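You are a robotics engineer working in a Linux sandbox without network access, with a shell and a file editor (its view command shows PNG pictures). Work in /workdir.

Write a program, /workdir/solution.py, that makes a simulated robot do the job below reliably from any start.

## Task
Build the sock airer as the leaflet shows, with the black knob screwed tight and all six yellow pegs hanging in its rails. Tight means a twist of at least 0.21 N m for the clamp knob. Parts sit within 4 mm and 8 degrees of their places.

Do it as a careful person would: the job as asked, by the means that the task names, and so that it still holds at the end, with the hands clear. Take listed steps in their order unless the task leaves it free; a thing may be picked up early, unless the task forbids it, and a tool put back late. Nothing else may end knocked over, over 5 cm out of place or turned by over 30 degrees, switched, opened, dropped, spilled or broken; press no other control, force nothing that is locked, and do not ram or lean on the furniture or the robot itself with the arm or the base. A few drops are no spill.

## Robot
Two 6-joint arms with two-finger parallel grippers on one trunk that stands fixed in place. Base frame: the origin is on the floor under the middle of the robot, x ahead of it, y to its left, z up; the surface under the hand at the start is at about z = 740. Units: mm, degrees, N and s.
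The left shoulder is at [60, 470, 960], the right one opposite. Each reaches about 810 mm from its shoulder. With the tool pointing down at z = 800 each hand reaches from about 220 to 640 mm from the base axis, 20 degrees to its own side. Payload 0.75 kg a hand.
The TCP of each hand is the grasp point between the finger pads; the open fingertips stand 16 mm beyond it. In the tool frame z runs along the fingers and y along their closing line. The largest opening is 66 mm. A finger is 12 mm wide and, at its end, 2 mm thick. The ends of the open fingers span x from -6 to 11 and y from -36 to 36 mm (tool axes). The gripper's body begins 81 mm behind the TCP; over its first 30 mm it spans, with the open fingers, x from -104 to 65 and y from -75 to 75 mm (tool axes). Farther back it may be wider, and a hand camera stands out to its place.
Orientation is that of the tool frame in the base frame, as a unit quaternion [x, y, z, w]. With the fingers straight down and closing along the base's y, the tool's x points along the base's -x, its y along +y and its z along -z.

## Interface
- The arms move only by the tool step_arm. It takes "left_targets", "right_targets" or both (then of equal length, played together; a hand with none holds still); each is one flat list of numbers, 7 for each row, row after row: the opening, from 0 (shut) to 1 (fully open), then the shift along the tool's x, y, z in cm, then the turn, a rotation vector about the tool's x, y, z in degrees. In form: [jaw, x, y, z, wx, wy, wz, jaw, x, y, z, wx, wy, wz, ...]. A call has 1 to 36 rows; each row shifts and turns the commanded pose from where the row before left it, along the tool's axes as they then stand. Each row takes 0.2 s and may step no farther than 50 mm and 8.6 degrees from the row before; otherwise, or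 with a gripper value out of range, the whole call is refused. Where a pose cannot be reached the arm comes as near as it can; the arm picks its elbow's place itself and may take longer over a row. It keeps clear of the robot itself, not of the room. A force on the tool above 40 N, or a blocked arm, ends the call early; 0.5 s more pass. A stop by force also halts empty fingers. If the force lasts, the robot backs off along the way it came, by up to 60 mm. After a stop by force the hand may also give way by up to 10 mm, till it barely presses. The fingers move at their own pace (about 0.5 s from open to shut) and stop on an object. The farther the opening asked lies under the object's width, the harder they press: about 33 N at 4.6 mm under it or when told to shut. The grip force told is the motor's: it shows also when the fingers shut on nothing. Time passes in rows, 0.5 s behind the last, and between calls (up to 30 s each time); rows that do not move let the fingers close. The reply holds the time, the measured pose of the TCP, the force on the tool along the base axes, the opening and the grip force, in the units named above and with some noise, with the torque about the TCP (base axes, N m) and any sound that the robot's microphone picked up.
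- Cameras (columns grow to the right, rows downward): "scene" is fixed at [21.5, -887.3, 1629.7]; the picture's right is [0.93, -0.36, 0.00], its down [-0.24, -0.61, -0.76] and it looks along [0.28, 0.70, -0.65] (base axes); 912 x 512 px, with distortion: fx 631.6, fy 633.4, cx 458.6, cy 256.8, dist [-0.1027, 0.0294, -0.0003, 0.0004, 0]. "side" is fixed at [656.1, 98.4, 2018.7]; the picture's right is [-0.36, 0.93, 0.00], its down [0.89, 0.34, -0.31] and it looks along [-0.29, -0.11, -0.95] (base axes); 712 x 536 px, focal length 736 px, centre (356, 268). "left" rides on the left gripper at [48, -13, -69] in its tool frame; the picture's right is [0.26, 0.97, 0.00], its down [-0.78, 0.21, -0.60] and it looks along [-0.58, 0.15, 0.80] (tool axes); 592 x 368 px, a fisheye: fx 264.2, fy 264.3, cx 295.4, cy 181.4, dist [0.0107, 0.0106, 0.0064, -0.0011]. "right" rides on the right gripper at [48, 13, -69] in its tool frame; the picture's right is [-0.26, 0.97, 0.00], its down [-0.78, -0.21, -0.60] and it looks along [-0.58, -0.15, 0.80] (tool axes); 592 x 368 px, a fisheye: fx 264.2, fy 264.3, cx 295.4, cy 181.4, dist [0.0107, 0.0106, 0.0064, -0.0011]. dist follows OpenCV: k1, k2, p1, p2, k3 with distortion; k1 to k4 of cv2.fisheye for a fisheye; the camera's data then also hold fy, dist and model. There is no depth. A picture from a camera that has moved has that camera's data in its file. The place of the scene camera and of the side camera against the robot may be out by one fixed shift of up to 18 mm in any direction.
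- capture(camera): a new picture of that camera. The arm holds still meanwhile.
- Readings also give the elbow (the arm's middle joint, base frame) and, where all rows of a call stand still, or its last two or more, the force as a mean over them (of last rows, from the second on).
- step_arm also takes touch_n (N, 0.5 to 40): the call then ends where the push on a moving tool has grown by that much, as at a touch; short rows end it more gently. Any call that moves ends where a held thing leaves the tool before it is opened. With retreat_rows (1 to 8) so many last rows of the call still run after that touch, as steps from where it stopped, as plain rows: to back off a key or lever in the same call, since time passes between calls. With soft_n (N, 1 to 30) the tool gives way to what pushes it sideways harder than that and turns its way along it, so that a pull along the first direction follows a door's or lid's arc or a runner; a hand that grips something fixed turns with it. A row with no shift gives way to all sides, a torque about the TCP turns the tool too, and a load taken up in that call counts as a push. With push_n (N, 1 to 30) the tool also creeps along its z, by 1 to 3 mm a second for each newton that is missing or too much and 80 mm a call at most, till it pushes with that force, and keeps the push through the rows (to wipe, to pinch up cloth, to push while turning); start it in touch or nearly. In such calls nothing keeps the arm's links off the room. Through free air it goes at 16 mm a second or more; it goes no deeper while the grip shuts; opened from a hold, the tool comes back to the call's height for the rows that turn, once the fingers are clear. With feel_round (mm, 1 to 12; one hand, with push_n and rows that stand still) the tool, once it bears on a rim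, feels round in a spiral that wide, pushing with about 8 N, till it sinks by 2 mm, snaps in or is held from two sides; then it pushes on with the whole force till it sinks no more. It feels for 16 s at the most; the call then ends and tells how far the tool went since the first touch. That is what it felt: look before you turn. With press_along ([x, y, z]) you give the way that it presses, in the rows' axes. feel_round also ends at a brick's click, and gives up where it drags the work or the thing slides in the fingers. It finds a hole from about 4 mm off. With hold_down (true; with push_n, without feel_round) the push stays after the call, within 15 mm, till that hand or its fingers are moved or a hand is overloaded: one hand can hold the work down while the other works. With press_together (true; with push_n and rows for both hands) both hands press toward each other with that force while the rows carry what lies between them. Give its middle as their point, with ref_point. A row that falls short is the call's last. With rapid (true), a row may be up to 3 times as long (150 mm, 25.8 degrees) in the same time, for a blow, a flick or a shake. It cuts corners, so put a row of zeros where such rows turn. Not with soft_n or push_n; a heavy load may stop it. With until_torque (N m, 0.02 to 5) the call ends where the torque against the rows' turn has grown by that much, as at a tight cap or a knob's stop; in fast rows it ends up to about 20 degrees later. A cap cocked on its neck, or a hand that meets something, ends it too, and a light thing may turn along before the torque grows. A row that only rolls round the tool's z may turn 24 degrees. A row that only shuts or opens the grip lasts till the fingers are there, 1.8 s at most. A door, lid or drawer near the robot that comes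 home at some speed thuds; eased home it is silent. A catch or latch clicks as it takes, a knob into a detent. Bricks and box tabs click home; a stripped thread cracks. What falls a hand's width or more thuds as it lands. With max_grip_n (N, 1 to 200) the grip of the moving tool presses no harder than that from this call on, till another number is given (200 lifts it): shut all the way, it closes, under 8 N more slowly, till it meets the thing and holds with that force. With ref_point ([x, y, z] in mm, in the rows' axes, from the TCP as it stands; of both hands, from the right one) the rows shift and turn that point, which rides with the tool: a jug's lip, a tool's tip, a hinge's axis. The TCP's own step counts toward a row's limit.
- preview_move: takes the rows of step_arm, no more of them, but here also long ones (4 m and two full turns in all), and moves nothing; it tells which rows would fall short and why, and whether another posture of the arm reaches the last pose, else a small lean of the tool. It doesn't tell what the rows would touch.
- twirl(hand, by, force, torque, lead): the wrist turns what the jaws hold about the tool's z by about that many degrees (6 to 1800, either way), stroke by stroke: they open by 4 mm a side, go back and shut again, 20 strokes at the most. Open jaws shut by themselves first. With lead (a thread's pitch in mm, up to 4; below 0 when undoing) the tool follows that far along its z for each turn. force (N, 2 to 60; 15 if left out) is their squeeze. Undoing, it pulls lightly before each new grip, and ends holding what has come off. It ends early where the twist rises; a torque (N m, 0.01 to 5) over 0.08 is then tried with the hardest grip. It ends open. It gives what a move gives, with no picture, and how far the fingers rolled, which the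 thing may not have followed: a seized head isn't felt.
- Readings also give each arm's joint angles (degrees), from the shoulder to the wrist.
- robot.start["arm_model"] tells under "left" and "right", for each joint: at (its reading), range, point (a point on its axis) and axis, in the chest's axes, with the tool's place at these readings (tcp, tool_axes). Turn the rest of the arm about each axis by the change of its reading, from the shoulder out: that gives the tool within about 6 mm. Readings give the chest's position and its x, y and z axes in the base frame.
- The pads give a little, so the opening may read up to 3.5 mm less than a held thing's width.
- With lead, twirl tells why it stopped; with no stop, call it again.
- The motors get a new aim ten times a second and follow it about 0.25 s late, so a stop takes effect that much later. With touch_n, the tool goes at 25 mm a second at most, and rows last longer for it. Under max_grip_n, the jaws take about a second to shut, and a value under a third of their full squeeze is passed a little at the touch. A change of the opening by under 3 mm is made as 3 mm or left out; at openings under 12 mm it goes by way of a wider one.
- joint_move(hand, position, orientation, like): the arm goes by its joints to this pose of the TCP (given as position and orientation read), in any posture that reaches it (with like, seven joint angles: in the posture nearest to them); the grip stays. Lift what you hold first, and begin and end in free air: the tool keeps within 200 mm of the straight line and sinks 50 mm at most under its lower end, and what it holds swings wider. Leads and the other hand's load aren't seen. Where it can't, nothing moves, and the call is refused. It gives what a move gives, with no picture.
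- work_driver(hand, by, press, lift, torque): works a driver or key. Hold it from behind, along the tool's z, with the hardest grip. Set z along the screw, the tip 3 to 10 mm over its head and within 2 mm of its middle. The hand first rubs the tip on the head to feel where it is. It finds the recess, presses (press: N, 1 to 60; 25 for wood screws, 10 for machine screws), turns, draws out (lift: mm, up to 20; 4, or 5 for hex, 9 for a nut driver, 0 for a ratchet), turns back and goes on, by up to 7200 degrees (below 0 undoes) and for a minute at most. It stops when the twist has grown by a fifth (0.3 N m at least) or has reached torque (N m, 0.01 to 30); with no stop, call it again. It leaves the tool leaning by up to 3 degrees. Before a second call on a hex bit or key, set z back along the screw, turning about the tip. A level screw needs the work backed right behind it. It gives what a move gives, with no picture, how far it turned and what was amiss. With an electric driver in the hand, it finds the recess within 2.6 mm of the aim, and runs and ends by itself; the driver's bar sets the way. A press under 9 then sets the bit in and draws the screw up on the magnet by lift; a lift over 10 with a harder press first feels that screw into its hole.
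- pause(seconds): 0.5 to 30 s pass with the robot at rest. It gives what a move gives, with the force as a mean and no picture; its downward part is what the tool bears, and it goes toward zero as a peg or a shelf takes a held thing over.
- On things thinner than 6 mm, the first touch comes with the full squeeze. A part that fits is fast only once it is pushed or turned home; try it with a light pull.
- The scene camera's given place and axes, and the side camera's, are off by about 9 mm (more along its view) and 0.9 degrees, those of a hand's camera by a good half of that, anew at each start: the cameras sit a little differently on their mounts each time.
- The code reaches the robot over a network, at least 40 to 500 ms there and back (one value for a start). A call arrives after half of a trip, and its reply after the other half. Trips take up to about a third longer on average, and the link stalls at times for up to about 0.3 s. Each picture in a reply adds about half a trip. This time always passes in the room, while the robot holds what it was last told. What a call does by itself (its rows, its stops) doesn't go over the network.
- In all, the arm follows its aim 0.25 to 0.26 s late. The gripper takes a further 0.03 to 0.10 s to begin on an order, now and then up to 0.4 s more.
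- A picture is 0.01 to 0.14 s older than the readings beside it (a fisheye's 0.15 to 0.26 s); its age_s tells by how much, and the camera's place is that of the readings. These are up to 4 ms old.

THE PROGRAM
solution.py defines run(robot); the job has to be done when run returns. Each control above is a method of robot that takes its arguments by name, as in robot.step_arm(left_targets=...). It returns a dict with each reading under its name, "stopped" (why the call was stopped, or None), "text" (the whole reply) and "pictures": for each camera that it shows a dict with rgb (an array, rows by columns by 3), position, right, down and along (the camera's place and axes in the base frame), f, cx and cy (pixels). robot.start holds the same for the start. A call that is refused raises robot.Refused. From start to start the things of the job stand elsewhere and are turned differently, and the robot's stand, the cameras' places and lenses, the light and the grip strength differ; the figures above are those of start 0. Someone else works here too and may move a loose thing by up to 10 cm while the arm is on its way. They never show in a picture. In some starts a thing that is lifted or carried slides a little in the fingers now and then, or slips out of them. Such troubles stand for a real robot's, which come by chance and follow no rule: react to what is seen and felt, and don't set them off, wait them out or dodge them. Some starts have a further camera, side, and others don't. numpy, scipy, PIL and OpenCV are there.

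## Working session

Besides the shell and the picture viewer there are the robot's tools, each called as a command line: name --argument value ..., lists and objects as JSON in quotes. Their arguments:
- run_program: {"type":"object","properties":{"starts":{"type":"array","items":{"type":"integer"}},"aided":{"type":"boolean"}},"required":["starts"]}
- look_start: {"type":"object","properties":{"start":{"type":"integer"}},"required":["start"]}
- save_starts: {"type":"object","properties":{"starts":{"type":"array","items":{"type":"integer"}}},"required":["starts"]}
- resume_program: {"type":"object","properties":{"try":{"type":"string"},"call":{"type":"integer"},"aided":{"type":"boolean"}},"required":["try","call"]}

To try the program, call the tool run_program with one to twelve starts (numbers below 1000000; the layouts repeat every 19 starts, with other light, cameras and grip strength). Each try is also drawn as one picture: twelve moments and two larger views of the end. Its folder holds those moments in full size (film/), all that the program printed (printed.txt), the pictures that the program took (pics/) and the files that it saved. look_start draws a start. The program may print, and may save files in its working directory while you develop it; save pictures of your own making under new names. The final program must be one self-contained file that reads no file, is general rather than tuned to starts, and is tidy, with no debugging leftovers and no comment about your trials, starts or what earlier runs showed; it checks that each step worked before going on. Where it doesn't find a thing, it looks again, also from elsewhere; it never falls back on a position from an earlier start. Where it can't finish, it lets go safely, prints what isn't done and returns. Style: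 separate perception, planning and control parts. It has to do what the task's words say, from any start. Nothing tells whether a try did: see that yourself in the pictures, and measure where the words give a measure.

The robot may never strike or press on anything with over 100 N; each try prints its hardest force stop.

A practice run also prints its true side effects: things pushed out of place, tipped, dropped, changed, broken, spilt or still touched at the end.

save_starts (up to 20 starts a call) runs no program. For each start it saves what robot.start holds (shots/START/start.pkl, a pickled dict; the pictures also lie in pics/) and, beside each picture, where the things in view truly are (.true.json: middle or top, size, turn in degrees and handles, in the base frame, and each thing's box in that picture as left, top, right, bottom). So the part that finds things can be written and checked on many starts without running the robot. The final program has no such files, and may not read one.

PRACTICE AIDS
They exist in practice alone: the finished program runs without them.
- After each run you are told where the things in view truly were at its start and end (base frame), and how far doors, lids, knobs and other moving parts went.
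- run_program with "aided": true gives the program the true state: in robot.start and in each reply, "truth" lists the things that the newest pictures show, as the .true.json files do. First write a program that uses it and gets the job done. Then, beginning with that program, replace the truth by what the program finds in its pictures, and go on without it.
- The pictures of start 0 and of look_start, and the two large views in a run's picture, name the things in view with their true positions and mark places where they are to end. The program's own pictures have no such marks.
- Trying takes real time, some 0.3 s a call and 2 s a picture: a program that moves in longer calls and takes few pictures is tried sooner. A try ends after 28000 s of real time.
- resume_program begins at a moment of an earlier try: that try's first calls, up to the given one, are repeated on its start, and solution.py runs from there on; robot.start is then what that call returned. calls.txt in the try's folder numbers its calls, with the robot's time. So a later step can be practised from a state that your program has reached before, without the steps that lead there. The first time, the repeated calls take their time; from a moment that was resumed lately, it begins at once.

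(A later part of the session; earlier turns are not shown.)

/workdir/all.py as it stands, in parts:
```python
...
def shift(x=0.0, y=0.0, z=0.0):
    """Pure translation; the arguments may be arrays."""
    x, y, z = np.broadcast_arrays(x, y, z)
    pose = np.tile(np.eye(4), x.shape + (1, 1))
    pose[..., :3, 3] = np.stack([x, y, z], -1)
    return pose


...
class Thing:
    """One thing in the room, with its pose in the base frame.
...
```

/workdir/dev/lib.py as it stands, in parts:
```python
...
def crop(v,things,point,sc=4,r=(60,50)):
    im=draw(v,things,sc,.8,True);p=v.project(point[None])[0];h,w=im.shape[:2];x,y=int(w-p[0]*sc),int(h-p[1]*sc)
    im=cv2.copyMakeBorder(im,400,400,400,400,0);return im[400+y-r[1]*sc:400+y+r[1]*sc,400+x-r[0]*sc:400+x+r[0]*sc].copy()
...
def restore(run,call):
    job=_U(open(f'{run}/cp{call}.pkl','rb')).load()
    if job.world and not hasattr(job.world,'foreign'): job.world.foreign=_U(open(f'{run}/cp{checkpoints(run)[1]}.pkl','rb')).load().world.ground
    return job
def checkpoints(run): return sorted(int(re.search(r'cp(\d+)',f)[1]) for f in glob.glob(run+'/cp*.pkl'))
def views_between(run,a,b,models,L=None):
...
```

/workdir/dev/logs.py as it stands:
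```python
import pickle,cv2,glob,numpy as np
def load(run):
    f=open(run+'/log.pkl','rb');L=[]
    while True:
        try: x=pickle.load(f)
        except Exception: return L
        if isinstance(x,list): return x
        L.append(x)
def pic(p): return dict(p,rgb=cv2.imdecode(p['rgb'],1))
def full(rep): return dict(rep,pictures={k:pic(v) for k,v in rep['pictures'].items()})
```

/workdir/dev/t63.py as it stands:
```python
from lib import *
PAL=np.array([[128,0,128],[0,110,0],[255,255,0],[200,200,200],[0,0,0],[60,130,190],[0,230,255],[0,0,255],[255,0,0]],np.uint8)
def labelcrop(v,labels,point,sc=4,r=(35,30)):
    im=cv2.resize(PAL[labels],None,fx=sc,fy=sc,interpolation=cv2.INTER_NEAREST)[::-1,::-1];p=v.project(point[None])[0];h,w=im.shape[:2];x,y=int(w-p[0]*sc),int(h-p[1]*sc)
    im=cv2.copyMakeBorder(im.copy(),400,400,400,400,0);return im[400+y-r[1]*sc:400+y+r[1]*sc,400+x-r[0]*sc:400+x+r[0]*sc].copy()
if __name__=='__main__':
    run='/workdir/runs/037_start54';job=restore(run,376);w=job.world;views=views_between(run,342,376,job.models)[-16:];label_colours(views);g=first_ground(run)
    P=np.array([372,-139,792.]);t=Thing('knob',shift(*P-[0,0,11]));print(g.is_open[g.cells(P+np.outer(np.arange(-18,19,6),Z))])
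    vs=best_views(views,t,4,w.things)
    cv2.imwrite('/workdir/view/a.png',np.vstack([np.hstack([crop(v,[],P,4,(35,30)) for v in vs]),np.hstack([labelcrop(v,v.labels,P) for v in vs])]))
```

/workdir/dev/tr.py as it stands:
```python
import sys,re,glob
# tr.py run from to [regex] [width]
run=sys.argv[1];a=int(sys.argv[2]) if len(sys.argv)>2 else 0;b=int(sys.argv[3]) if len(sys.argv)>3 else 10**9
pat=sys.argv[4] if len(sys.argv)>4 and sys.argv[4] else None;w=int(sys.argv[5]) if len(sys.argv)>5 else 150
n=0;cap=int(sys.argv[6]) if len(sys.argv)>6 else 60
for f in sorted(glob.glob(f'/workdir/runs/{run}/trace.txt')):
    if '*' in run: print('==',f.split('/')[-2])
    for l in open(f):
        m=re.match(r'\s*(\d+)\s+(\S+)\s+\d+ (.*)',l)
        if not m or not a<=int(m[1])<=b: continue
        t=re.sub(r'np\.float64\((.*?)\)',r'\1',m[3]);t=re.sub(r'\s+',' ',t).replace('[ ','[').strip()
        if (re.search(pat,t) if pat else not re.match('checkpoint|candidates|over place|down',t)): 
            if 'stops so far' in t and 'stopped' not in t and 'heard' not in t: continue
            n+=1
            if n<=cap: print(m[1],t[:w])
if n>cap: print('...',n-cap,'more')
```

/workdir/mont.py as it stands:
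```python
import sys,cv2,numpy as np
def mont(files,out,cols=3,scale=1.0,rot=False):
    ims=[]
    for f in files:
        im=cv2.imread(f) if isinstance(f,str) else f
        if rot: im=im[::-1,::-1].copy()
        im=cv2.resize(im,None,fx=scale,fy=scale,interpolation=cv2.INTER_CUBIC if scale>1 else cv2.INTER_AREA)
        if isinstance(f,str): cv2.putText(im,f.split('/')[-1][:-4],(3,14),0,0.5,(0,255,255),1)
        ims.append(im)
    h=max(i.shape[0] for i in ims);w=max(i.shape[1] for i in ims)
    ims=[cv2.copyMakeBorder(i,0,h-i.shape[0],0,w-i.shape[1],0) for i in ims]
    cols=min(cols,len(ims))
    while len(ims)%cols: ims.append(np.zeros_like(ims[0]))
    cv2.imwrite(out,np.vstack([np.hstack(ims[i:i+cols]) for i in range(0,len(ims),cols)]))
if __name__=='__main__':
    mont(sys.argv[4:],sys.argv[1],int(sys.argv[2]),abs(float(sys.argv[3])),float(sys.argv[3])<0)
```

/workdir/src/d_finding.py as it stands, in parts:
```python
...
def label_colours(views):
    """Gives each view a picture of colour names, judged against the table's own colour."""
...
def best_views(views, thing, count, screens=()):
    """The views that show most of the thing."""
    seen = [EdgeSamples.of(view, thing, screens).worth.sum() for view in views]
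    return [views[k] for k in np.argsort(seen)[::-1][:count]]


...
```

```bash
cd /workdir; cat src/h_skills.py; cat src/e_planning.py
```

```text
# ======================================================================================
# Control: taking things and putting them down
# ======================================================================================

PARKED = np.array([5.0, -25.0, 110.0, 0.0, 90.0, 0.0])
PEG_WIDTH_DIVIDE = 18.05  # The opening reads less than this on the narrow side of a peg's head, more on the wide one.


def mirrored(joints, side):
    """Joint angles given for the left arm, for either arm."""
    return np.array(joints, float) * (MIRROR if side == "right" else 1)


def unhindered(stopped):
    if stopped:
        raise Trouble("the arm was stopped on its way")


def travel_to(arm, world, joints):
    arm.drift = np.eye(4)
    if joint_margin(joints) < -3:
        raise Trouble("a pose is out of reach")
    body = Body(arm.model, max(arm.opening, 66 * arm.jaw), arm.load)
    path = plan_path(body, world.obstacles(), arm.joints, joints)
    if path is None:
        raise Trouble("there is no clear path")
    unhindered(arm.follow(path[1:], 22 if arm.load else 36, learn=False))
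    if np.abs(arm.joints - joints).max() > 1.5:  # The robot has shifted the commanded pose of its own accord.
        arm.take_over(arm.command)


def park(arm, world):
    if travel(arm.joints, mirrored(PARKED, arm.side)) > 60:
        travel_to(arm, world, mirrored(PARKED, arm.side))


def close_in(arm, goal, tolerance):
    for _ in range(3):
        unhindered(arm.glide(goal))
        if gap(arm.tool(), goal)[0] < tolerance or arm.force[2] > 14:
            break


def look_at(arm, world, thing):
    """Corrects what is known of a loose thing by a close look."""
    view, before = arm.look(), thing.pose
    support = see_loose(view, thing, world.things)
    TRACE("look at", thing.kind, support, to_twist(inverse(before) @ thing.pose), view=view, things=world.things)
    if support < DOUBTFUL:
        thing.pose = before
        raise Trouble(f"the {thing.kind} is not where it was")


def watch_load(arm, view):
    if arm.load and see_held(view, arm.load) < DOUBTFUL - 0.1:
        TRACE("lost", view=view, things=[Thing(arm.load.kind, view.tool @ arm.load.pose)])
        raise Trouble(f"the {arm.load.kind} is not to be seen in the fingers")


def glance(arm, world, schedule, reach=(12, 24)):
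    """Takes a picture, and corrects by it the held part, the tower, and where the hand is.

    Returns the view, how much of the tower should be in sight, and the support for it.
    """
    view = arm.look()
    watch_load(arm, view)
    in_sight = tower_in_sight([view], world.tower, world.things).sum()
    support = see_tower([view], world.tower, world.things, schedule, reach) if in_sight > 15 else 0.0
    if support > DOUBTFUL:
        arm.drift = view.tool @ inverse(arm.model.tool(view.joints))
    TRACE("watch", in_sight, support, to_twist(inverse(arm.model.tool(view.joints)) @ view.tool)[:3], np.array([heading(t.pose[:3, 0]) for t in stack_of(world.tower)][:5]), view=view, things=list(world.tower.values()) + ([Thing(arm.load.kind, view.tool @ arm.load.pose)] if arm.load else []))
    return view, in_sight, support


def grip(arm, world, thing, grasp):
    """Closes the fingers on a thing, after a close look at it."""
    planned = thing.pose_in_grip() @ grasp.pose
    arm.jaw = grasp.opening / 66
    travel_to(arm, world, arm.model.joints(planned @ shift(z=-BACK_OFF)))
    unhindered(arm.glide(planned @ shift(z=15 - BACK_OFF)))
    look_at(arm, world, thing)
    tool = thing.pose_in_grip() @ grasp.pose
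    distance, angle = gap(planned, tool)
    if distance > 8 or angle > 12:
        raise Rethink(f"the {thing.kind} lies differently")
    close_in(arm, tool @ shift(z=-8), 2)
    unhindered(arm.glide(tool))
    offset = to_twist(inverse(arm.tool()) @ tool)
    arm.set_opening(0)
    TRACE("gripped", thing.kind, arm.opening, grasp.width, offset)
    if not -3.6 < arm.opening - grasp.width < 2:
        withdraw(arm, grasp.opening)
        raise Trouble(f"the fingers missed the {thing.kind}")
    if thing.kind == "peg" and (arm.opening > PEG_WIDTH_DIVIDE) != (grasp.width > 19):
        withdraw(arm, grasp.opening)
        thing.pose = thing.pose @ turn("z", 90)
        raise Rethink("the peg lies the other way round")
    world.things.remove(thing)
    arm.origin = thing.pose
    arm.load, arm.grasp = Thing(thing.kind, from_twist(offset * [1, 0, 1, 0, 1, 0]) @ inverse(grasp.pose)), grasp


def pick(arm, world, thing, grasp):
    grip(arm, world, thing, grasp)
    unhindered(arm.glide(shift(z=rise_of(thing)) @ arm.tool(), learn=False))


def withdraw(arm, opening):
    arm.set_opening(opening)
    arm.glide(arm.tool() @ shift(z=-BACK_OFF), pace=12, learn=False)


def let_go(arm, world):
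    arm.relax()
    thing, arm.load = Thing(arm.load.kind, arm.tool() @ arm.load.pose), None
    world.things.append(thing)
    withdraw(arm, arm.grasp.opening)
    return thing


def hold_at(arm, pose):
    """The pose of the tool that has the held thing at a pose."""
    return pose @ inverse(arm.load.pose)


def miss(arm, pose):
    """The twist from a pose to that of the held thing."""
    return to_twist(inverse(pose) @ arm.tool() @ arm.load.pose)


def put_down(arm, world, goal):
    travel_to(arm, world, arm.model.joints(hold_at(arm, shift(z=rise_of(Thing(arm.load.kind, goal))) @ goal)))
    view = arm.look()
    see_held(view, arm.load)
    TRACE("over place", view=view, things=[Thing(arm.load.kind, view.tool @ arm.load.pose)])
    close_in(arm, hold_at(arm, shift(z=8) @ goal), 2)
    arm.glide(hold_at(arm, shift(z=-1.5) @ goal), pace=4, learn=False)
    TRACE("down", miss(arm, goal))
    if miss(arm, goal)[2] > 7:
        raise Trouble(f"something lies under the {arm.load.kind}")
    thing = let_go(arm, world)
    thing.pose = shift(*(thing.middle() - carry(goal, thing.shape.middle[None])[0])[:2]) @ goal
    look_at(arm, world, thing)


def slide_base(arm, world, base, grasp, goal):
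    """Drags the base over the table, taking some of its weight."""
    grip(arm, world, base, grasp)
    way = way_of_base(base.pose, goal)
    ahead = shift(*4 * unit(goal[:3, 3] - base.pose[:3, 3]))
    stopped = arm.glide(*hold_at(arm, shift(z=16) @ np.array([*way, ahead @ goal])), pace=4, learn=False)
    TRACE("slid", stopped, miss(arm, goal), arm.force)
    base = let_go(arm, world)
    base.pose = felt = shift(*base.pose[:2, 3], TABLE_Z) @ turn("z", heading(base.pose[:3, 0]))
    look_at(arm, world, base)
    turned = to_twist(inverse(felt) @ base.pose)[5]
    base.pose = base.pose @ turn("z", -np.clip(0.7 * turned, -2, 2))


def may_be_lifted(arm, world):
    """The base is too heavy for that, and a knob on its thread would bring the post along."""
    held = Thing(arm.load.kind, arm.tool() @ arm.load.pose)
    is_on_thread = held.kind == "knob" and POST in world.tower and world.tower[POST].distance(held.middle()[None])[0] < 10.5
    return held.kind != "base" and not is_on_thread


def put_aside(arm, world):
    """Puts down the load on some free place other than the one under it, after a look at the load and at the airer."""
    held = Thing(arm.load.kind, arm.tool() @ arm.load.pose)
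    if Body(arm.model, arm.opening, arm.load).clearance(world.obstacles(), arm.joints) < 10:
        arm.glide(shift(z=rise_of(held)) @ arm.tool(), learn=False)
    view = arm.look()
    see_held(view, arm.load, 63 * (arm.grasp.width < grasps_of(held.kind)[3].min()))
    if len(world.tower) == 1 and tower_in_sight([view], world.tower, world.things).sum() > 60:
        see_tower([view], world.tower, world.things, WIDE, (110, 0))
    held.pose = shift(z=TABLE_Z - held.lowest()) @ held.pose
    place = place_for_load(arm.model, arm.load, arm.grasp.opening, world.obstacles().plus(held))
    put_down(arm, world, arm.origin if place is None else place)


def empty_hand(arm, world):
    """Puts down whatever the hand holds, and gets the hand clear of the things."""
    if arm.load and may_be_lifted(arm, world):
        put_aside(arm, world)
    elif arm.load:
        let_go(arm, world)
    elif Body(arm.model, arm.opening).clearance(world.obstacles(), arm.joints) < 5:
        withdraw(arm, min(arm.opening + 13, 66) if arm.jaw == 0 else arm.opening)


def drop_load(arm, world):
    if arm.load:
        let_go(arm, world)


# ======================================================================================
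# Planning: room for the arm, and paths
# ======================================================================================

PATH_ROOM = 16.0
TRAVEL_PER_DEGREE = np.array([9, 9, 7, 3.5, 3.5, 2.2])


def box_points(low, high, step):
    """Points on the surface of a box, at most `step` apart."""
    axes = [np.linspace(a, b, int(np.ceil((b - a) / step)) + 1) for a, b in zip(low, high)]
    grid = np.stack(np.meshgrid(*axes), -1).reshape(-1, 3)
    return grid[((grid == low) | (grid == high)).any(1)]


@functools.cache
def gripper_spheres(side, opening):
    """Centres and radii of spheres that cover a gripper, in the tool frame."""
    pieces = []
    for back in (0, 5, 10, 16, 23, 31, 41, 52, 66, 82):
        taper, outer = min(back, 52), 37 if back > 45 else 2 + 0.433 * back
        cut = box_points((-1.5 - 0.352 * taper, opening / 2 + 0.095 * back, 16 - back),
                         (9 + 0.2 * taper, opening / 2 + outer, 16 - back), 6 + back / 4)
        pieces += [(cut * [1, s, 1], min(2 + back / 7, 8)) for s in (1, -1)]
    camera_y = -13 if side == "left" else 13
    pieces += [(box_points((-28, -63, -113), (28, 63, -93), 22), 18),
               (box_points((-92, -18, -118), (-45, 18, -93), 22), 18),
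               (box_points((42, camera_y - 10, -100), (56, camera_y + 10, -76), 22), 18),
               (np.outer([-135, -165, -200], Z), 46)]
    return np.concatenate([c for c, _ in pieces]), np.concatenate([np.full(len(c), r) for c, r in pieces])


class Obstacles:
    """Everything that the arm has to keep off. `daring` is taken off the spare room between the gripper and the kit."""

    def __init__(self, things, ground, daring):
        self.things, self.ground, self.daring = list(things), ground, daring

    def plus(self, *things):
        return Obstacles([*self.things, *things], self.ground, self.daring)

    def without(self, *things):
        return Obstacles([thing for thing in self.things if thing not in things], self.ground, self.daring)

    def clearance(self, centres, radii):
        """For each set of spheres (... x n x 3), the least gap to an obstacle, up to PATH_ROOM."""
        points = centres.reshape(-1, 3)
        reach = np.broadcast_to(radii + PATH_ROOM, centres.shape[:-1]).ravel()
        free = np.minimum(self.ground.distance(points), reach)
        x, y, z = points.T.copy()
        for thing in self.things:
            corners = carry(thing.pose, thing.shape.corners)
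            middle, half = (corners.max(0) + corners.min(0)) / 2, np.ptp(corners, axis=0) / 2
            near = np.nonzero(z - reach < middle[2] + half[2])[0]
            near = near[np.abs(y[near] - middle[1]) < half[1] + reach[near]]
            near = near[np.abs(x[near] - middle[0]) < half[0] + reach[near]]
            allowance = self.daring * (thing.kind != "cover") * np.minimum((reach[near] - PATH_ROOM) / 10, 1)
            free[near] = np.minimum(free[near], thing.distance(points[near]) + allowance)
        return (free.reshape(centres.shape[:-1]) - radii).min(-1)


class FloorRoom:
    """A map of how far each place on the table is from its edges and from what stands on or over it."""

    def __init__(self, obstacles):
        self.step, self.origin = obstacles.ground.step, obstacles.ground.origin
        free = (obstacles.ground.table & ~ndimage.binary_dilation(obstacles.ground.heights, iterations=4)).astype(np.uint8)
        for hull in (hull for thing in obstacles.things for hull in thing.hulls()):
            cells = np.round((hull[:, :2] - self.origin) / self.step).astype(np.int32)
            cv2.fillConvexPoly(free, cv2.convexHull(cells[:, ::-1].copy()), 0)
        self.room = (ndimage.distance_transform_edt(np.pad(free, 1))[1:-1, 1:-1] - 0.5) * self.step

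    def at(self, points):
        cells = (points[..., :2] - self.origin) / self.step
        return ndimage.map_coordinates(self.room, cells.reshape(-1, 2).T, order=1).reshape(cells.shape[:-1])

    def places(self, least, stride):
        """Places with at least that much room, on every `stride`-th cell."""
        return self.origin + np.argwhere(self.room[::stride, ::stride] >= least) * stride * self.step


class Body:
    """Spheres that cover an arm's forearm, its gripper and the thing that it holds."""

    def __init__(self, model, opening, load=None):
        self.model = model
        self.centres, self.radii = gripper_spheres(model.side, round(opening))
        if load is not None:
            points = carry(load.pose, load.shape.edges[::2, 0])
            self.centres = np.concatenate([self.centres, points])
            self.radii = np.append(self.radii, np.full(len(points), 2.0))

    def spheres(self, joints):
        elbow, _, tool = self.model.frames(joints)
        forearm = carry(elbow, np.outer(np.linspace(60, FOREARM, 7), X))
        return np.concatenate([carry(tool, self.centres), forearm], -2), np.append(self.radii, np.full(7, 42.0))

    def clearance(self, obstacles, joints):
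        return obstacles.clearance(*self.spheres(joints))


def travel(a, b):
    """Roughly how far the gripper moves between two sets of joint angles."""
    return length((b - a) * TRAVEL_PER_DEGREE)


def plan_path(body, obstacles, start, goal):
    """Joint angles at the corners of a clear path, or None. Near its ends it may be tighter."""
    ends = np.array([start, goal])
    end_room = body.clearance(obstacles, ends)
    end_spheres = body.spheres(ends)[0][:, :-7:10]

    def are_clear(joints, room):
        centres, radii = body.spheres(joints)
        away = length(centres[:, None, :-7:10] - end_spheres).mean(-1)
        needed = np.minimum((end_room - 1.5 + away * room / 60).min(-1), room - 0.5)
        return obstacles.clearance(centres, radii) >= needed

    @functools.cache
    def is_joined(a, b, room):
        steps = np.linspace(nodes[a], nodes[b], int(travel(nodes[a], nodes[b]) / 9) + 2)
        return are_clear(steps[2::5], room).all() and are_clear(steps, room).all()

    def search(room):
        queue, reached = [(0.0, 0.0, [0])], set()
        for _ in range(1500):
            if not queue:
                break
            _, so_far, route = heapq.heappop(queue)
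            node = route[-1]
            if node in reached or (node and not is_joined(route[-2], node, room)):
                continue
            if node == 1:
                return nodes[route]
            reached.add(node)
            costs = so_far + travel(nodes[node], nodes) + 40
            for other, outlook in enumerate(costs + 1.3 * travel(nodes, goal)):
                if other not in reached:
                    heapq.heappush(queue, (outlook, costs[other], route + [other]))
        return None

    if end_room[1] < end_room[0]:
        path = plan_path(body, obstacles, goal, start)
        return None if path is None else path[::-1]
    rng, tools = np.random.default_rng(0), body.model.tool(ends)
    rises = [body.model.joints(shift(z=[30, 70, 130]) @ tool) for tool in tools]
    folds = [end + np.outer([4, 10, 20], fold) for end in ends for fold in ([0, -1, 0, 0, 0, 0], [0, -1.5, 1.2, 0, 0, 0])]
    nodes, fresh = ends, np.concatenate(rises + folds)
    for room, spread in ((PATH_ROOM, 8), (PATH_ROOM, 16), (PATH_ROOM, 28), (11, 12), (11, 20), (7, 12), (7, 30), (7, 20)):
        fresh = fresh[joint_margin(fresh) > 0]
        nodes = np.concatenate([nodes, fresh[are_clear(fresh, room)]])
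        path = search(room)
        if path is not None:
            return path
        along = np.clip(rng.uniform(-0.3, 1.3, (30, 1)), 0, 1)
        between = start + (goal - start) * along + spread * (rng.normal(size=(30, 6)) * [0.6, 0.6, 1, 1, 1, 1.5] - [0, 0.6, 0, 0, 0, 0])
        beside = [body.model.joints(shift(*(5 * spread * (rng.normal(size=(15, 3)) + 0.7 * Z)).T) @ tool) for tool in tools]
        fresh = np.concatenate([between, *beside])
    return None


def straight_path(model, start, goal, step=10.0):
    """Joint angles along the straight way between two poses of the tool."""
    twist = to_twist(inverse(start) @ goal)
    count = int(max(length(twist[:3]), 4 * length(twist[3:])) / step) + 1
    return model.joints(np.array([start @ from_twist(twist * k / count) for k in range(1, count + 1)]))
```

```bash
cd /workdir; export OMP_NUM_THREADS=1; for s in 61 65; do python dev/tr.py 039_start$s 130 1400 'fallen post|candidates post |TROUBLE|DROP|drop' 330 12; done; cat dev/t62.py; cat dev/exDrop.py
```

```text
188 TROUBLE the disc has slipped out of the fingers ['step', 'add_part', 'lay_out', 'relay', 'put_down', 'travel_to', 'set_opening', 'play', 'check_hold']
252 TROUBLE the post has slipped out of the fingers ['step', 'add_part', 'seat', 'insert', 'look_past_load', 'travel_to', 'set_opening', 'play', 'check_hold']
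288 candidates post [([464.0, -329.0], 1.48, 0.19)]
288 candidates post [([464.0, -329.0], 1.48, 0.19)]
288 fallen post [([441.0, -460.0, 923.0], 0.76, 0.21), ([439.0, -464.0, 921.0], 0.76, 0.29), ([436.0, -458.0, 924.0], 0.69, 0.18), ([444.0, -463.0, 922.0], 0.69, 0.2), ([442.0, -456.0, 907.0], 0.64, 0.2), ([454.0, -461.0, 909.0], 0.51, 0.23), ([435.0, -454.0, 905.0], 0.47, 0.18), ([441.0, -459.0, 918.0], 0.4, 0.21), ([434.0, -459.0,
300 candidates post [([464.0, -329.0], 1.48, 0.18)]
300 candidates post [([464.0, -329.0], 1.48, 0.18)]
300 fallen post [([443.0, -458.0, 923.0], 0.76, 0.2), ([443.0, -459.0, 923.0], 0.76, 0.21), ([444.0, -463.0, 924.0], 0.73, 0.21), ([443.0, -461.0, 923.0], 0.7, 0.2), ([443.0, -461.0, 910.0], 0.68, 0.2), ([443.0, -459.0, 911.0], 0.64, 0.22), ([439.0, -460.0, 947.0], 0.59, 0.2), ([444.0, -459.0, 895.0], 0.52, 0.17), ([449.0, -462.0, 9
300 TROUBLE the post is not to be seen ['step']
336 candidates post [([464.0, -329.0], 1.45, 0.16)]
336 candidates post [([464.0, -329.0], 1.45, 0.16)]
336 fallen post [([435.0, -456.0, 923.0], 0.61, 0.19), ([444.0, -461.0, 921.0], 0.57, 0.17), ([447.0, -462.0, 913.0], 0.54, 0.18), ([448.0, -461.0, 918.0], 0.53, 0.18), ([441.0, -457.0, 923.0], 0.45, 0.2), ([439.0, -458.0, 896.0], 0.44, 0.25), ([441.0, -459.0, 948.0], 0.44, 0.24), ([448.0, -463.0, 939.0], 0.42, 0.2), ([448.0, -463.0
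... 32 more
142 TROUBLE the peg has slipped out of the fingers ['step', 'add_part', 'lay_out', 'relay', 'put_down', 'travel_to', 'set_opening', 'play', 'check_hold']
208 TROUBLE the post has slipped out of the fingers ['step', 'add_part', 'seat', 'insert', 'look_past_load', 'travel_to', 'set_opening', 'play', 'check_hold']
244 candidates post [([565.0, -256.0], 1.48, 0.18)]
244 candidates post [([565.0, -256.0], 1.48, 0.18)]
244 fallen post [([431.0, -165.0, 750.0], 0.32, 0.26), ([436.0, -147.0, 754.0], 0.26, 0.29), ([429.0, -180.0, 748.0], 0.26, 0.28), ([430.0, -176.0, 749.0], 0.25, 0.33), ([433.0, -138.0, 760.0], 0.25, 0.24), ([430.0, -179.0, 754.0], 0.24, 0.23), ([427.0, -195.0, 749.0], 0.23, 0.31), ([436.0, -132.0, 751.0], 0.23, 0.36), ([426.0, -197
255 candidates post [([565.0, -256.0], 1.49, 0.19)]
255 candidates post [([565.0, -256.0], 1.49, 0.19)]
255 fallen post [([622.0, -663.0, 766.0], 0.48, 0.37), ([609.0, -592.0, 776.0], 0.41, 0.31), ([459.0, -621.0, 783.0], 0.39, 0.21), ([456.0, -638.0, 778.0], 0.38, 0.22), ([615.0, -612.0, 771.0], 0.38, 0.32), ([605.0, -601.0, 782.0], 0.36, 0.3), ([607.0, -605.0, 779.0], 0.36, 0.28), ([458.0, -621.0, 784.0], 0.36, 0.21), ([455.0, -625.
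255 TROUBLE the post is not to be seen ['step']
292 candidates post [([565.0, -256.0], 1.46, 0.17)]
292 candidates post [([565.0, -256.0], 1.46, 0.17)]
292 fallen post [([427.0, -196.0, 750.0], 0.27, 0.28), ([377.0, -47.0, 795.0], 0.26, 0.24), ([377.0, -47.0, 798.0], 0.25, 0.21), ([370.0, -54.0, 801.0], 0.25, 0.2), ([436.0, -143.0, 754.0], 0.24, 0.28), ([434.0, -148.0, 751.0], 0.24, 0.33), ([430.0, -175.0, 748.0], 0.24, 0.28), ([424.0, -207.0, 751.0], 0.23, 0.21), ([428.0, -195.0, 
... 32 more
import lib
from lib import *
def go(r,a,b):
    run=f'/workdir/runs/{r}';job=restore(run,a);w=job.world;w.foreign=first_ground(run);views=views_between(run,a,b,job.models)[-16:]
    for t in w.things: t.__dict__.setdefault('support',1.);t.__dict__.setdefault('is_askew',False)
    lib.TRACE=lambda *x,**k:print(*x) if x[0] in('fallen','hole') and (x[0]!='hole' or len(x[2])) and x[0]=='fallen' else 0
    w.things=[t for t in w.things if t.kind!='post' or t in w.tower.values()]
    t0=time.time();survey(views,w);print(r,w.missing(KIT),'%.1f'%(time.time()-t0),'');out=[]
    for t in w.loose():
        if t.is_askew: print(t.kind,t.middle(),t.pose[:3,2]);out.append(np.hstack([crop(v,[t],t.middle(),4,(35,30)) for v in best_views(views,t,4,w.things)]))
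    return out
cv2.imwrite('/workdir/view/a.png',np.vstack(go('037_start54',342,376)+go('037_start55',553,585)))
_travel_to = travel_to
_DROPS = {}
def travel_to(arm, world, joints):
    if not _DROPS:
        rng = _DROPS["rng"] = np.random.default_rng(int(abs(arm.robot.start["left_position"][0] * 10 + arm.robot.start["right_position"][1] * 1000)))
        _DROPS["left"] = {str(k): (int(rng.integers(0, 6)) if k == "peg" else 0) for k in rng.choice(["post", "hub", "white rail", "red rail", "disc", "knob"], 3, replace=False).tolist() + ["peg"]}
        TRACE("DROPS", _DROPS["left"])
    if arm.load and arm.load.kind in _DROPS["left"] and not hasattr(arm.load, "seen"):
        arm.load.seen = True
        _DROPS["left"][arm.load.kind] -= 1
        if _DROPS["left"][arm.load.kind] == -1:
            arm.drift = np.eye(4)
            path = plan_path(Body(arm.model, max(arm.opening, 66 * arm.jaw), arm.load), world.obstacles(), arm.joints, joints)
            passed = np.append(0, np.cumsum(travel(path[:-1], path[1:])))
            at = min(_DROPS["rng"].uniform(10, 260), passed[-1] * 0.8)
            arm.follow([*path[1:][passed[1:] < at], np.array([np.interp(at, passed, c) for c in path.T])], 22, learn=False)
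            TRACE("INJECT", arm.load.kind, Thing(arm.load.kind, arm.tool() @ arm.load.pose).middle())
            load, arm.load = arm.load, None
            arm.set_opening(min(arm.grasp.width + 10, 66)); arm.load = load; arm.set_opening(0)
    return _travel_to(arm, world, joints)
```

```bash
cd /workdir; cat src/d_watching.py | sed -n 1,110p
```

```text
# ======================================================================================
# Perception: taking stock of the table, and close looks at single things
# ======================================================================================

WIDE, NARROW, EXACT = (7, 5, 4, 3, 2, 1.5, 1, 1), (4, 3, 2, 1.5, 1, 1), (2, 1.5, 1)
CLOSE_SPREADS = np.array([1.5, 1.5, 1.2, 0.25, 0.25, 0.25])
SURE, DOUBTFUL = 0.55, 0.33


def still_there(views, things, tower):
    """Those of the things that the pictures show where they were. A rail looks much the same when pushed along."""
    slacks = {thing: freedom(thing, shift(*thing.middle()), [3, 3, 0, 0, 0, 4]) for thing in things}
    supports = adjust(views, slacks, NARROW, screens=tower) if things else {}
    TRACE("still there", [(thing.kind, round(found, 2)) for thing, found in supports.items()])
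    return [thing for thing in things if supports[thing] > {"cover": 0.12, "white rail": 0.7, "red rail": 0.7}.get(thing.kind, 0.45)]


def settle_all(views, things, tower):
    """Fits the things on the table and the arms' errors together, twice trying the things' other ways to lie."""
    lying = [thing for thing in things if not thing.is_askew]
    for _ in range(2):
        adjust(views, {thing: lying_freedom(thing, 5, 5) for thing in lying}, (2.5, 1.5, 1, 1), screens=tower, calibrate=True)
        for thing in lying:
            if thing.kind in KIT:
                thing.support = fit_resting(best_views(views, thing, 6), thing, [other for other in things + tower if other is not thing])


def best_fit(views, thing, guesses, slack, screens=(), schedule=NARROW):
    """Fits a thing from each of some first guesses. Keeps the best pose and returns its support."""
    fits = []
    for rank, pose in enumerate(guesses):
        thing.pose = pose
        support = adjust(views, {thing: slack(thing)}, schedule, screens=screens, view_spreads=STILL)[thing]
        fits.append((support - 0.02 * (rank > 0), thing.pose))
    support, thing.pose = max(fits, key=lambda fit: fit[0])
    return support


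def see_loose(view, thing, screens):
    """Fits a loose thing in a close picture and returns the support."""
    def slack(fitted):
        return freedom(fitted, shift(*fitted.middle()), [4, 4, 1.5, 3, 3, 8] if thing.is_askew else [4, 4, 0.5, 0.2, 0.2, 8])

    first = Thing(thing.kind, thing.pose)
    others = [other for other in screens if other is not thing]
    support = best_fit([view], thing, [first.pose], slack, others, WIDE)
    if support < SURE:
        moves = likely_moves([view], [first], others, shift(*first.middle()), [14, 14, 0, 0, 0, 15])
        is_standing_peg = thing.kind == "peg" and abs(first.pose[2, 2]) > 0.9
        guesses = moves[:2, None] @ first.pose @ turn("z", [-30, 0, 30]) if is_standing_peg else moves @ first.pose
        support = best_fit([view], thing, [thing.pose, *guesses.reshape(-1, 4, 4)], slack, others)
    if "rail" in thing.kind and abs(thing.pose[2, 0]) < 0.1:
        moves = likely_moves([view], [thing], others, thing.pose, [110, 0, 0, 0, 0, 0])
        support = best_fit([view], thing, [thing.pose, *(moves @ thing.pose)], slack, others)
        see_notch([view], thing, others)
    if thing.kind in ("disc", "knob"):
        thing.pose = thing.pose @ turn("z", heading((inverse(thing.pose) @ first.pose)[:3, 0]))
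    return support


def see_held(view, load, slide=0):
    """Fits a thing whose pose is given in the tool frame, hides it in the picture and returns the support.

    It may have slid by up to `slide` toward its foot.
    """
    def slack(fitted):
        return freedom(fitted, pad, [1.5, 0.5, 1.5, 0.7, 3, 1])

    pad, first = view.tool @ shift(*PAD), Thing(load.kind, view.tool @ load.pose)
    held = copy.copy(first)
    support = best_fit([view], held, first.pose @ shift(z=-np.arange(0, slide + 1, 7.0)), slack)
    if support < SURE:
        slips = likely_moves([view], [first], [], pad, [8, 0, 10, 0, 28, 0])
        support = best_fit([view], held, [held.pose, *(slips @ first.pose)], slack)
    before, load.pose = load.pose, inverse(view.tool) @ held.pose
    TRACE("load", load.kind, support, to_twist(inverse(shift(*PAD)) @ load.pose @ inverse(before) @ shift(*PAD)))
    view.hidden |= view.covered_by(held.hulls())
    return support


def shown(view, things, screens):
    """How much of each thing's outline lies open to a view."""
    return np.array([EdgeSamples.of(view, thing, [*things, *screens]).worth.sum() for thing in things])


def fit_tower(views, parts, screens, schedule):
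    """Fits the cameras and the parts built so far, and returns each one's support.

    The whole may shift and turn on the table, the post rocks in its socket, and each part may turn about it.
    The round base alone shows too little of how it is turned.
    """
    base = parts[0]
    socket = base.pose @ shift(z=(POST_SEAT + SOCKET_TOP) / 2)
    turning = 1.0 if len(parts) > 1 else 0.05
    own = {part: freedom(part, part.pose, [0, 0, 0, 0, 0, turning]) for part in parts}
    joined = {part: freedom(part, socket, [1, 1, 0, *[0.7 * (part is not base)] * 2, 2 * turning]) for part in parts}
    return np.array(list(adjust(views, own, schedule, joined, screens, CLOSE_SPREADS).values()))


def stack_of(tower):
    return [tower[index] for index in range(KNOB + 1) if index in tower]


def tower_in_sight(views, tower, screens):
    """For each part of the stack, how much the views can tell of the tower by it."""
    parts = stack_of(tower)
    return sum(shown(view, parts, screens) for view in views) * [4 if "rail" in part.kind else 1 for part in parts]
```

```bash
cd /workdir/dev; export OMP_NUM_THREADS=1; cat > t65.py <<'E'
import lib
from lib import *
from t63 import labelcrop
out=[]
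for r,a,b,P in (('039_start61',252,288,(421,-188,841)),('039_start65',208,244,(365,-59,781))):
    run=f'/workdir/runs/{r}';cps=checkpoints(run);a=max(c for c in cps if c<=a);job=restore(run,a);w=job.world;views=views_between(run,a,b,job.models)[-16:];label_colours(views)
    P=np.array(P,float);t=Thing('post',shift(*P-[0,0,100]));vs=best_views(views,Thing('hub',shift(*P)),4)
    out+=[np.hstack([crop(v,[],P,2,(90,80)) for v in vs]),np.hstack([labelcrop(v,v.labels,P,2,(90,80)) for v in vs])]
cv2.imwrite('/workdir/view/a.png',np.vstack(out))
E
python t65.py
```

```text
(no output)
```

View /workdir/view/a.png

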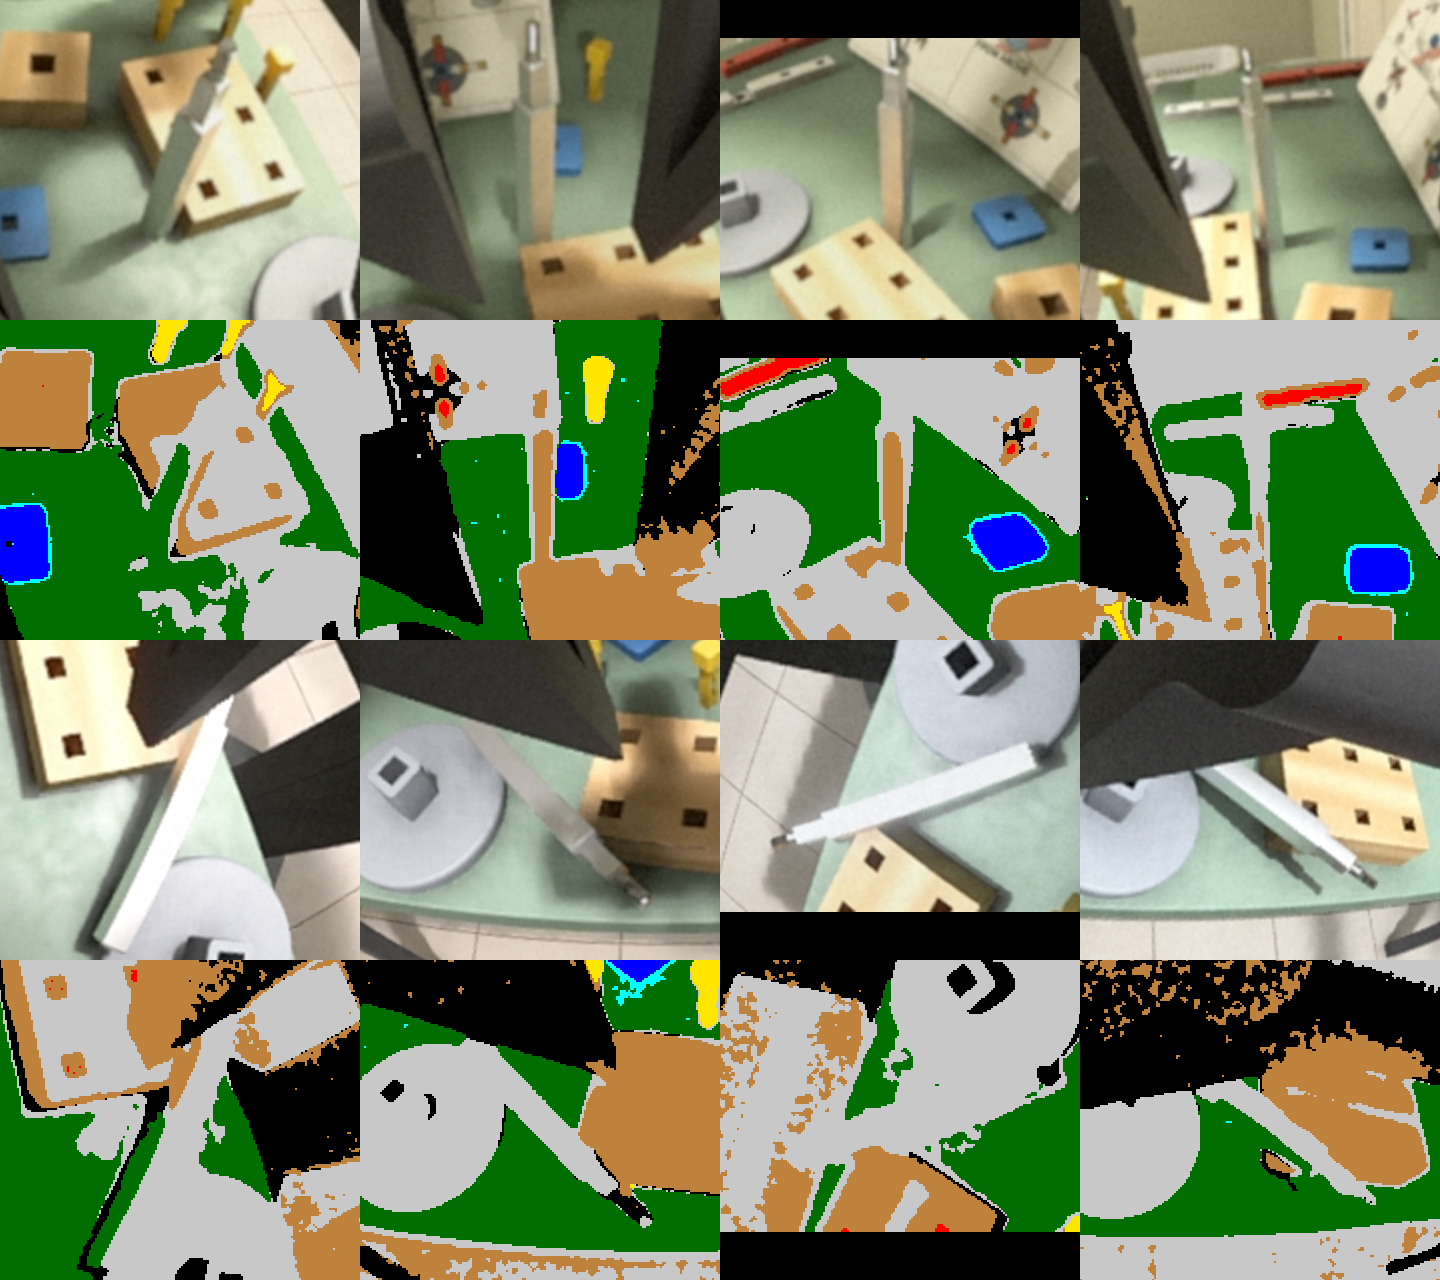

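```bash
cd /workdir; export OMP_NUM_THREADS=1; grep -h -o "INJECT.*" runs/039_start*/trace.txt | head -40; grep -l "INJECT post" runs/039*/trace.txt; sed -n 110,180p src/d_watching.py; python -c "import cv2;print(cv2.__version__, hasattr(cv2,'createLineSegmentDetector'))"; cat src/a_geometry.py | sed -n 1,100p
```

```text
INJECT disc [327.88  39.58 781.18] 
INJECT post [ 416.82 -190.95  939.47] 
INJECT knob [359.33 -93.8  848.58] 
INJECT disc [366.31  50.51 848.06] 
INJECT disc [393.03 234.34 788.5 ] 
INJECT peg [ 602.86 -170.73  882.55] 
INJECT white rail [424.61 246.24 861.43] 
INJECT knob [321.4  199.27 825.68] 
INJECT peg [ 459.81 -228.08  867.24] 
INJECT post [463.58 -39.38 971.28] 
INJECT disc [371.45  46.24 812.88] 
INJECT peg [365.9  101.46 799.52] 
INJECT red rail [389.16 143.06 889.19] 
INJECT knob [393.41 -83.55 834.52] 
INJECT knob [443.5  183.46 794.23] 
INJECT white rail [384.62 184.54 933.89] 
INJECT peg [399.13 278.64 814.01] 
INJECT red rail [361.29 238.16 796.38] 
INJECT knob [361.76 -31.64 849.86] 
INJECT peg [ 583.16 -125.89  873.64] 
INJECT post [ 529.08 -194.39  930.8 ] 
INJECT red rail [504.05 196.25 777.39] 
INJECT hub [419.79 -83.63 910.57] 
INJECT white rail [450.01 103.57 821.54] 
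INJECT red rail [382.44 226.09 853.96] 
INJECT peg [ 550.1  -349.77  882.73] 
runs/039_start61/trace.txt
runs/039_start65/trace.txt
runs/039_start72/trace.txt


def see_tower(views, tower, screens, schedule, reach=(12, 24)):
    """Fits the tower and returns the support. If that is poor, it searches so many mm and degrees around."""
    def place(poses):
        for part, pose in zip(parts, poses):
            part.pose = pose

    def fit(poses, widths):
        place(poses)
        support = np.average(fit_tower(views, parts, screens, widths), weights=weights)
        return support, [part.pose for part in parts], [(view.camera, view.tool) for view in views]

    parts, weights = stack_of(tower), tower_in_sight(views, tower, screens) + 1e-3
    axis = shift(*parts[0].pose[:2, 3], TABLE_Z)
    plans = np.array([part.pose for part in AIRER[:len(parts)]])
    yaws = np.array([heading((part.pose @ inverse(plan))[:3, 0]) for part, plan in zip(parts, plans)])
    shared = yaws[min(len(parts) - 1, KIT.index("white rail"))]
    play = [6] + [1.5] * (len(parts) - 1)
    first = axis @ turn("z", shared + np.clip((yaws - shared + 180) % 360 - 180, np.negative(play), play)) @ plans
    best = fit(first, schedule)
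    if best[0] < SURE:
        place(first)
        for view in views:
            view.place()
        moves = likely_moves(views, parts[:5], screens, axis, [reach[0], reach[0], 0, 0, 0, reach[1]])
        other = max((fit(move @ first, NARROW) for move in moves), key=lambda entry: entry[0])
        best = other if other[0] > max(best[0] + 0.06, SURE - 0.1) else best
    support, poses, cameras = best
    place(poses if support > DOUBTFUL else first)
    for view, placing in zip(views, cameras):
        view.camera, view.tool = placing
    for index in tower:
        if KIT[index] == "peg":
            tower[index].pose = tower[HOLDERS[index]].pose @ within_holder(index)
    return support


def see_detail(view, thing, point, radius, screens):
    """Fits only the edges of a thing near a point. Returns the thing's pose by those, and their support."""
    def slack(fitted):
        return freedom(fitted, pose_of(fitted.pose[:3, :3], point), [1, 1, 0.2, 0.1, 0.1, 1])

    detail = thing.around(point, radius)
    support = best_fit([view], detail, [detail.pose], slack, [other for other in screens if other is not thing])
    return detail.pose, support


def see_lift(views, part, seated, highest, screens):
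    """How far above the pose `seated` the pictures show a part, and the support for that."""
    def slack(fitted):
        return freedom(fitted, fitted.pose, spreads)

    spreads, schedule = ([0.4, 0.4, 1.5, 0.7, 0.7, 2], EXACT) if part.kind == "knob" else ([1, 1, 1.5, 1.5, 1.5, 3], NARROW)
    guesses = list(seated @ shift(z=np.arange(0, highest + 5, 4.0)))
    if part.kind == "red rail" and highest:
        guesses += list(seated @ shift(z=9) @ turn("z", [-6, -3, 3, 6]))
    support = best_fit(views, part, guesses, slack, screens, schedule)
    return (inverse(seated) @ part.pose)[2, 3], support


def colour_share(views, thing, screens):
    """How much of the thing's open surface the pictures show in its colour."""
    points = carry(thing.pose, thing.shape.cloud(3.0, -99, -2))
    own = [COLOURS.index(name) for name in thing.shape.looks() + ("wood",) * (thing.kind == "peg")]
    hits = [np.zeros(3)]
    for view in views:
        cells = view.cells(view.project(points))
        hidden = [blocked(view.camera[:3, 3], points, other, 0.5) for other in screens if other is not thing]
        hits.append(np.isin(view.labels[cells], own)[~np.any([view.hidden[cells], *hidden], 0)])
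    return np.concatenate(hits).mean()
4.12.0 True
"""Builds the sock airer with two arms, guided by the two hand cameras.

Parts of this file: geometry and kinematics, models of the things, perception, planning,
control, and the job itself. Lengths are in mm, angles in degrees, poses are 4 x 4 matrices.
"""
import collections
import copy
import functools
import heapq
import itertools

import cv2
import numpy as np
from scipy import ndimage
from scipy.optimize import linear_sum_assignment
from scipy.spatial.transform import Rotation

# ======================================================================================
# Geometry and kinematics
# ======================================================================================

X, Y, Z = np.eye(3)
TABLE_Z = 740.0
SIDES = ("left", "right")


def shift(x=0.0, y=0.0, z=0.0):
    """Pure translation; the arguments may be arrays."""
    x, y, z = np.broadcast_arrays(x, y, z)
    pose = np.tile(np.eye(4), x.shape + (1, 1))
    pose[..., :3, 3] = np.stack([x, y, z], -1)
    return pose


def turn(axis, degrees):
    """Pure rotation about "x", "y" or "z"; the angle may be an array."""
    angle = np.radians(degrees)
    i, j = {"x": (1, 2), "y": (2, 0), "z": (0, 1)}[axis]
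    pose = np.tile(np.eye(4), np.shape(angle) + (1, 1))
    pose[..., i, i] = pose[..., j, j] = np.cos(angle)
    pose[..., j, i] = np.sin(angle)
    pose[..., i, j] = -np.sin(angle)
    return pose


def pose_of(rotation, position):
    pose = shift(*np.moveaxis(position, -1, 0))
    pose[..., :3, :3] = rotation
    return pose


def inverse(pose):
    result = np.zeros_like(pose)
    result[..., :3, :3] = np.swapaxes(pose[..., :3, :3], -1, -2)
    result[..., :3, 3:] = -result[..., :3, :3] @ pose[..., :3, 3:]
    result[..., 3, 3] = 1.0
    return result


def carry(pose, points):
    """Points (n x 3) as seen from outside the frame or frames `pose`."""
    return points @ np.swapaxes(pose[..., :3, :3], -1, -2) + pose[..., None, :3, 3]


def from_twist(twist):
    """Pose from a shift and a rotation vector."""
    return pose_of(Rotation.from_rotvec(twist[..., 3:], degrees=True).as_matrix(), twist[..., :3])


def to_twist(pose):
    rotation = Rotation.from_matrix(pose[..., :3, :3]).as_rotvec(degrees=True)
    return np.concatenate([pose[..., :3, 3], rotation], -1)


def adjoint(pose):
    """Matrix that turns a twist in the frame `pose` into the same twist in the outer frame."""
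    rotation = pose[:3, :3]
    lever = np.radians(np.cross(pose[:3, 3], rotation.T).T)
    return np.block([[rotation, lever], [np.zeros((3, 3)), rotation]])


def length(vectors):
    return np.linalg.norm(vectors, axis=-1)


def unit(vectors):
    return vectors / (length(vectors)[..., None] + 1e-12)


def heading(direction):
    return np.degrees(np.arctan2(direction[..., 1], direction[..., 0]))


def angle_between(a, b):
    return np.degrees(np.arccos(np.clip((unit(a) * unit(b)).sum(-1), -1, 1)))


def gap(a, b):
    """Distance and angle between two poses."""
    twist = to_twist(inverse(a) @ b)
```

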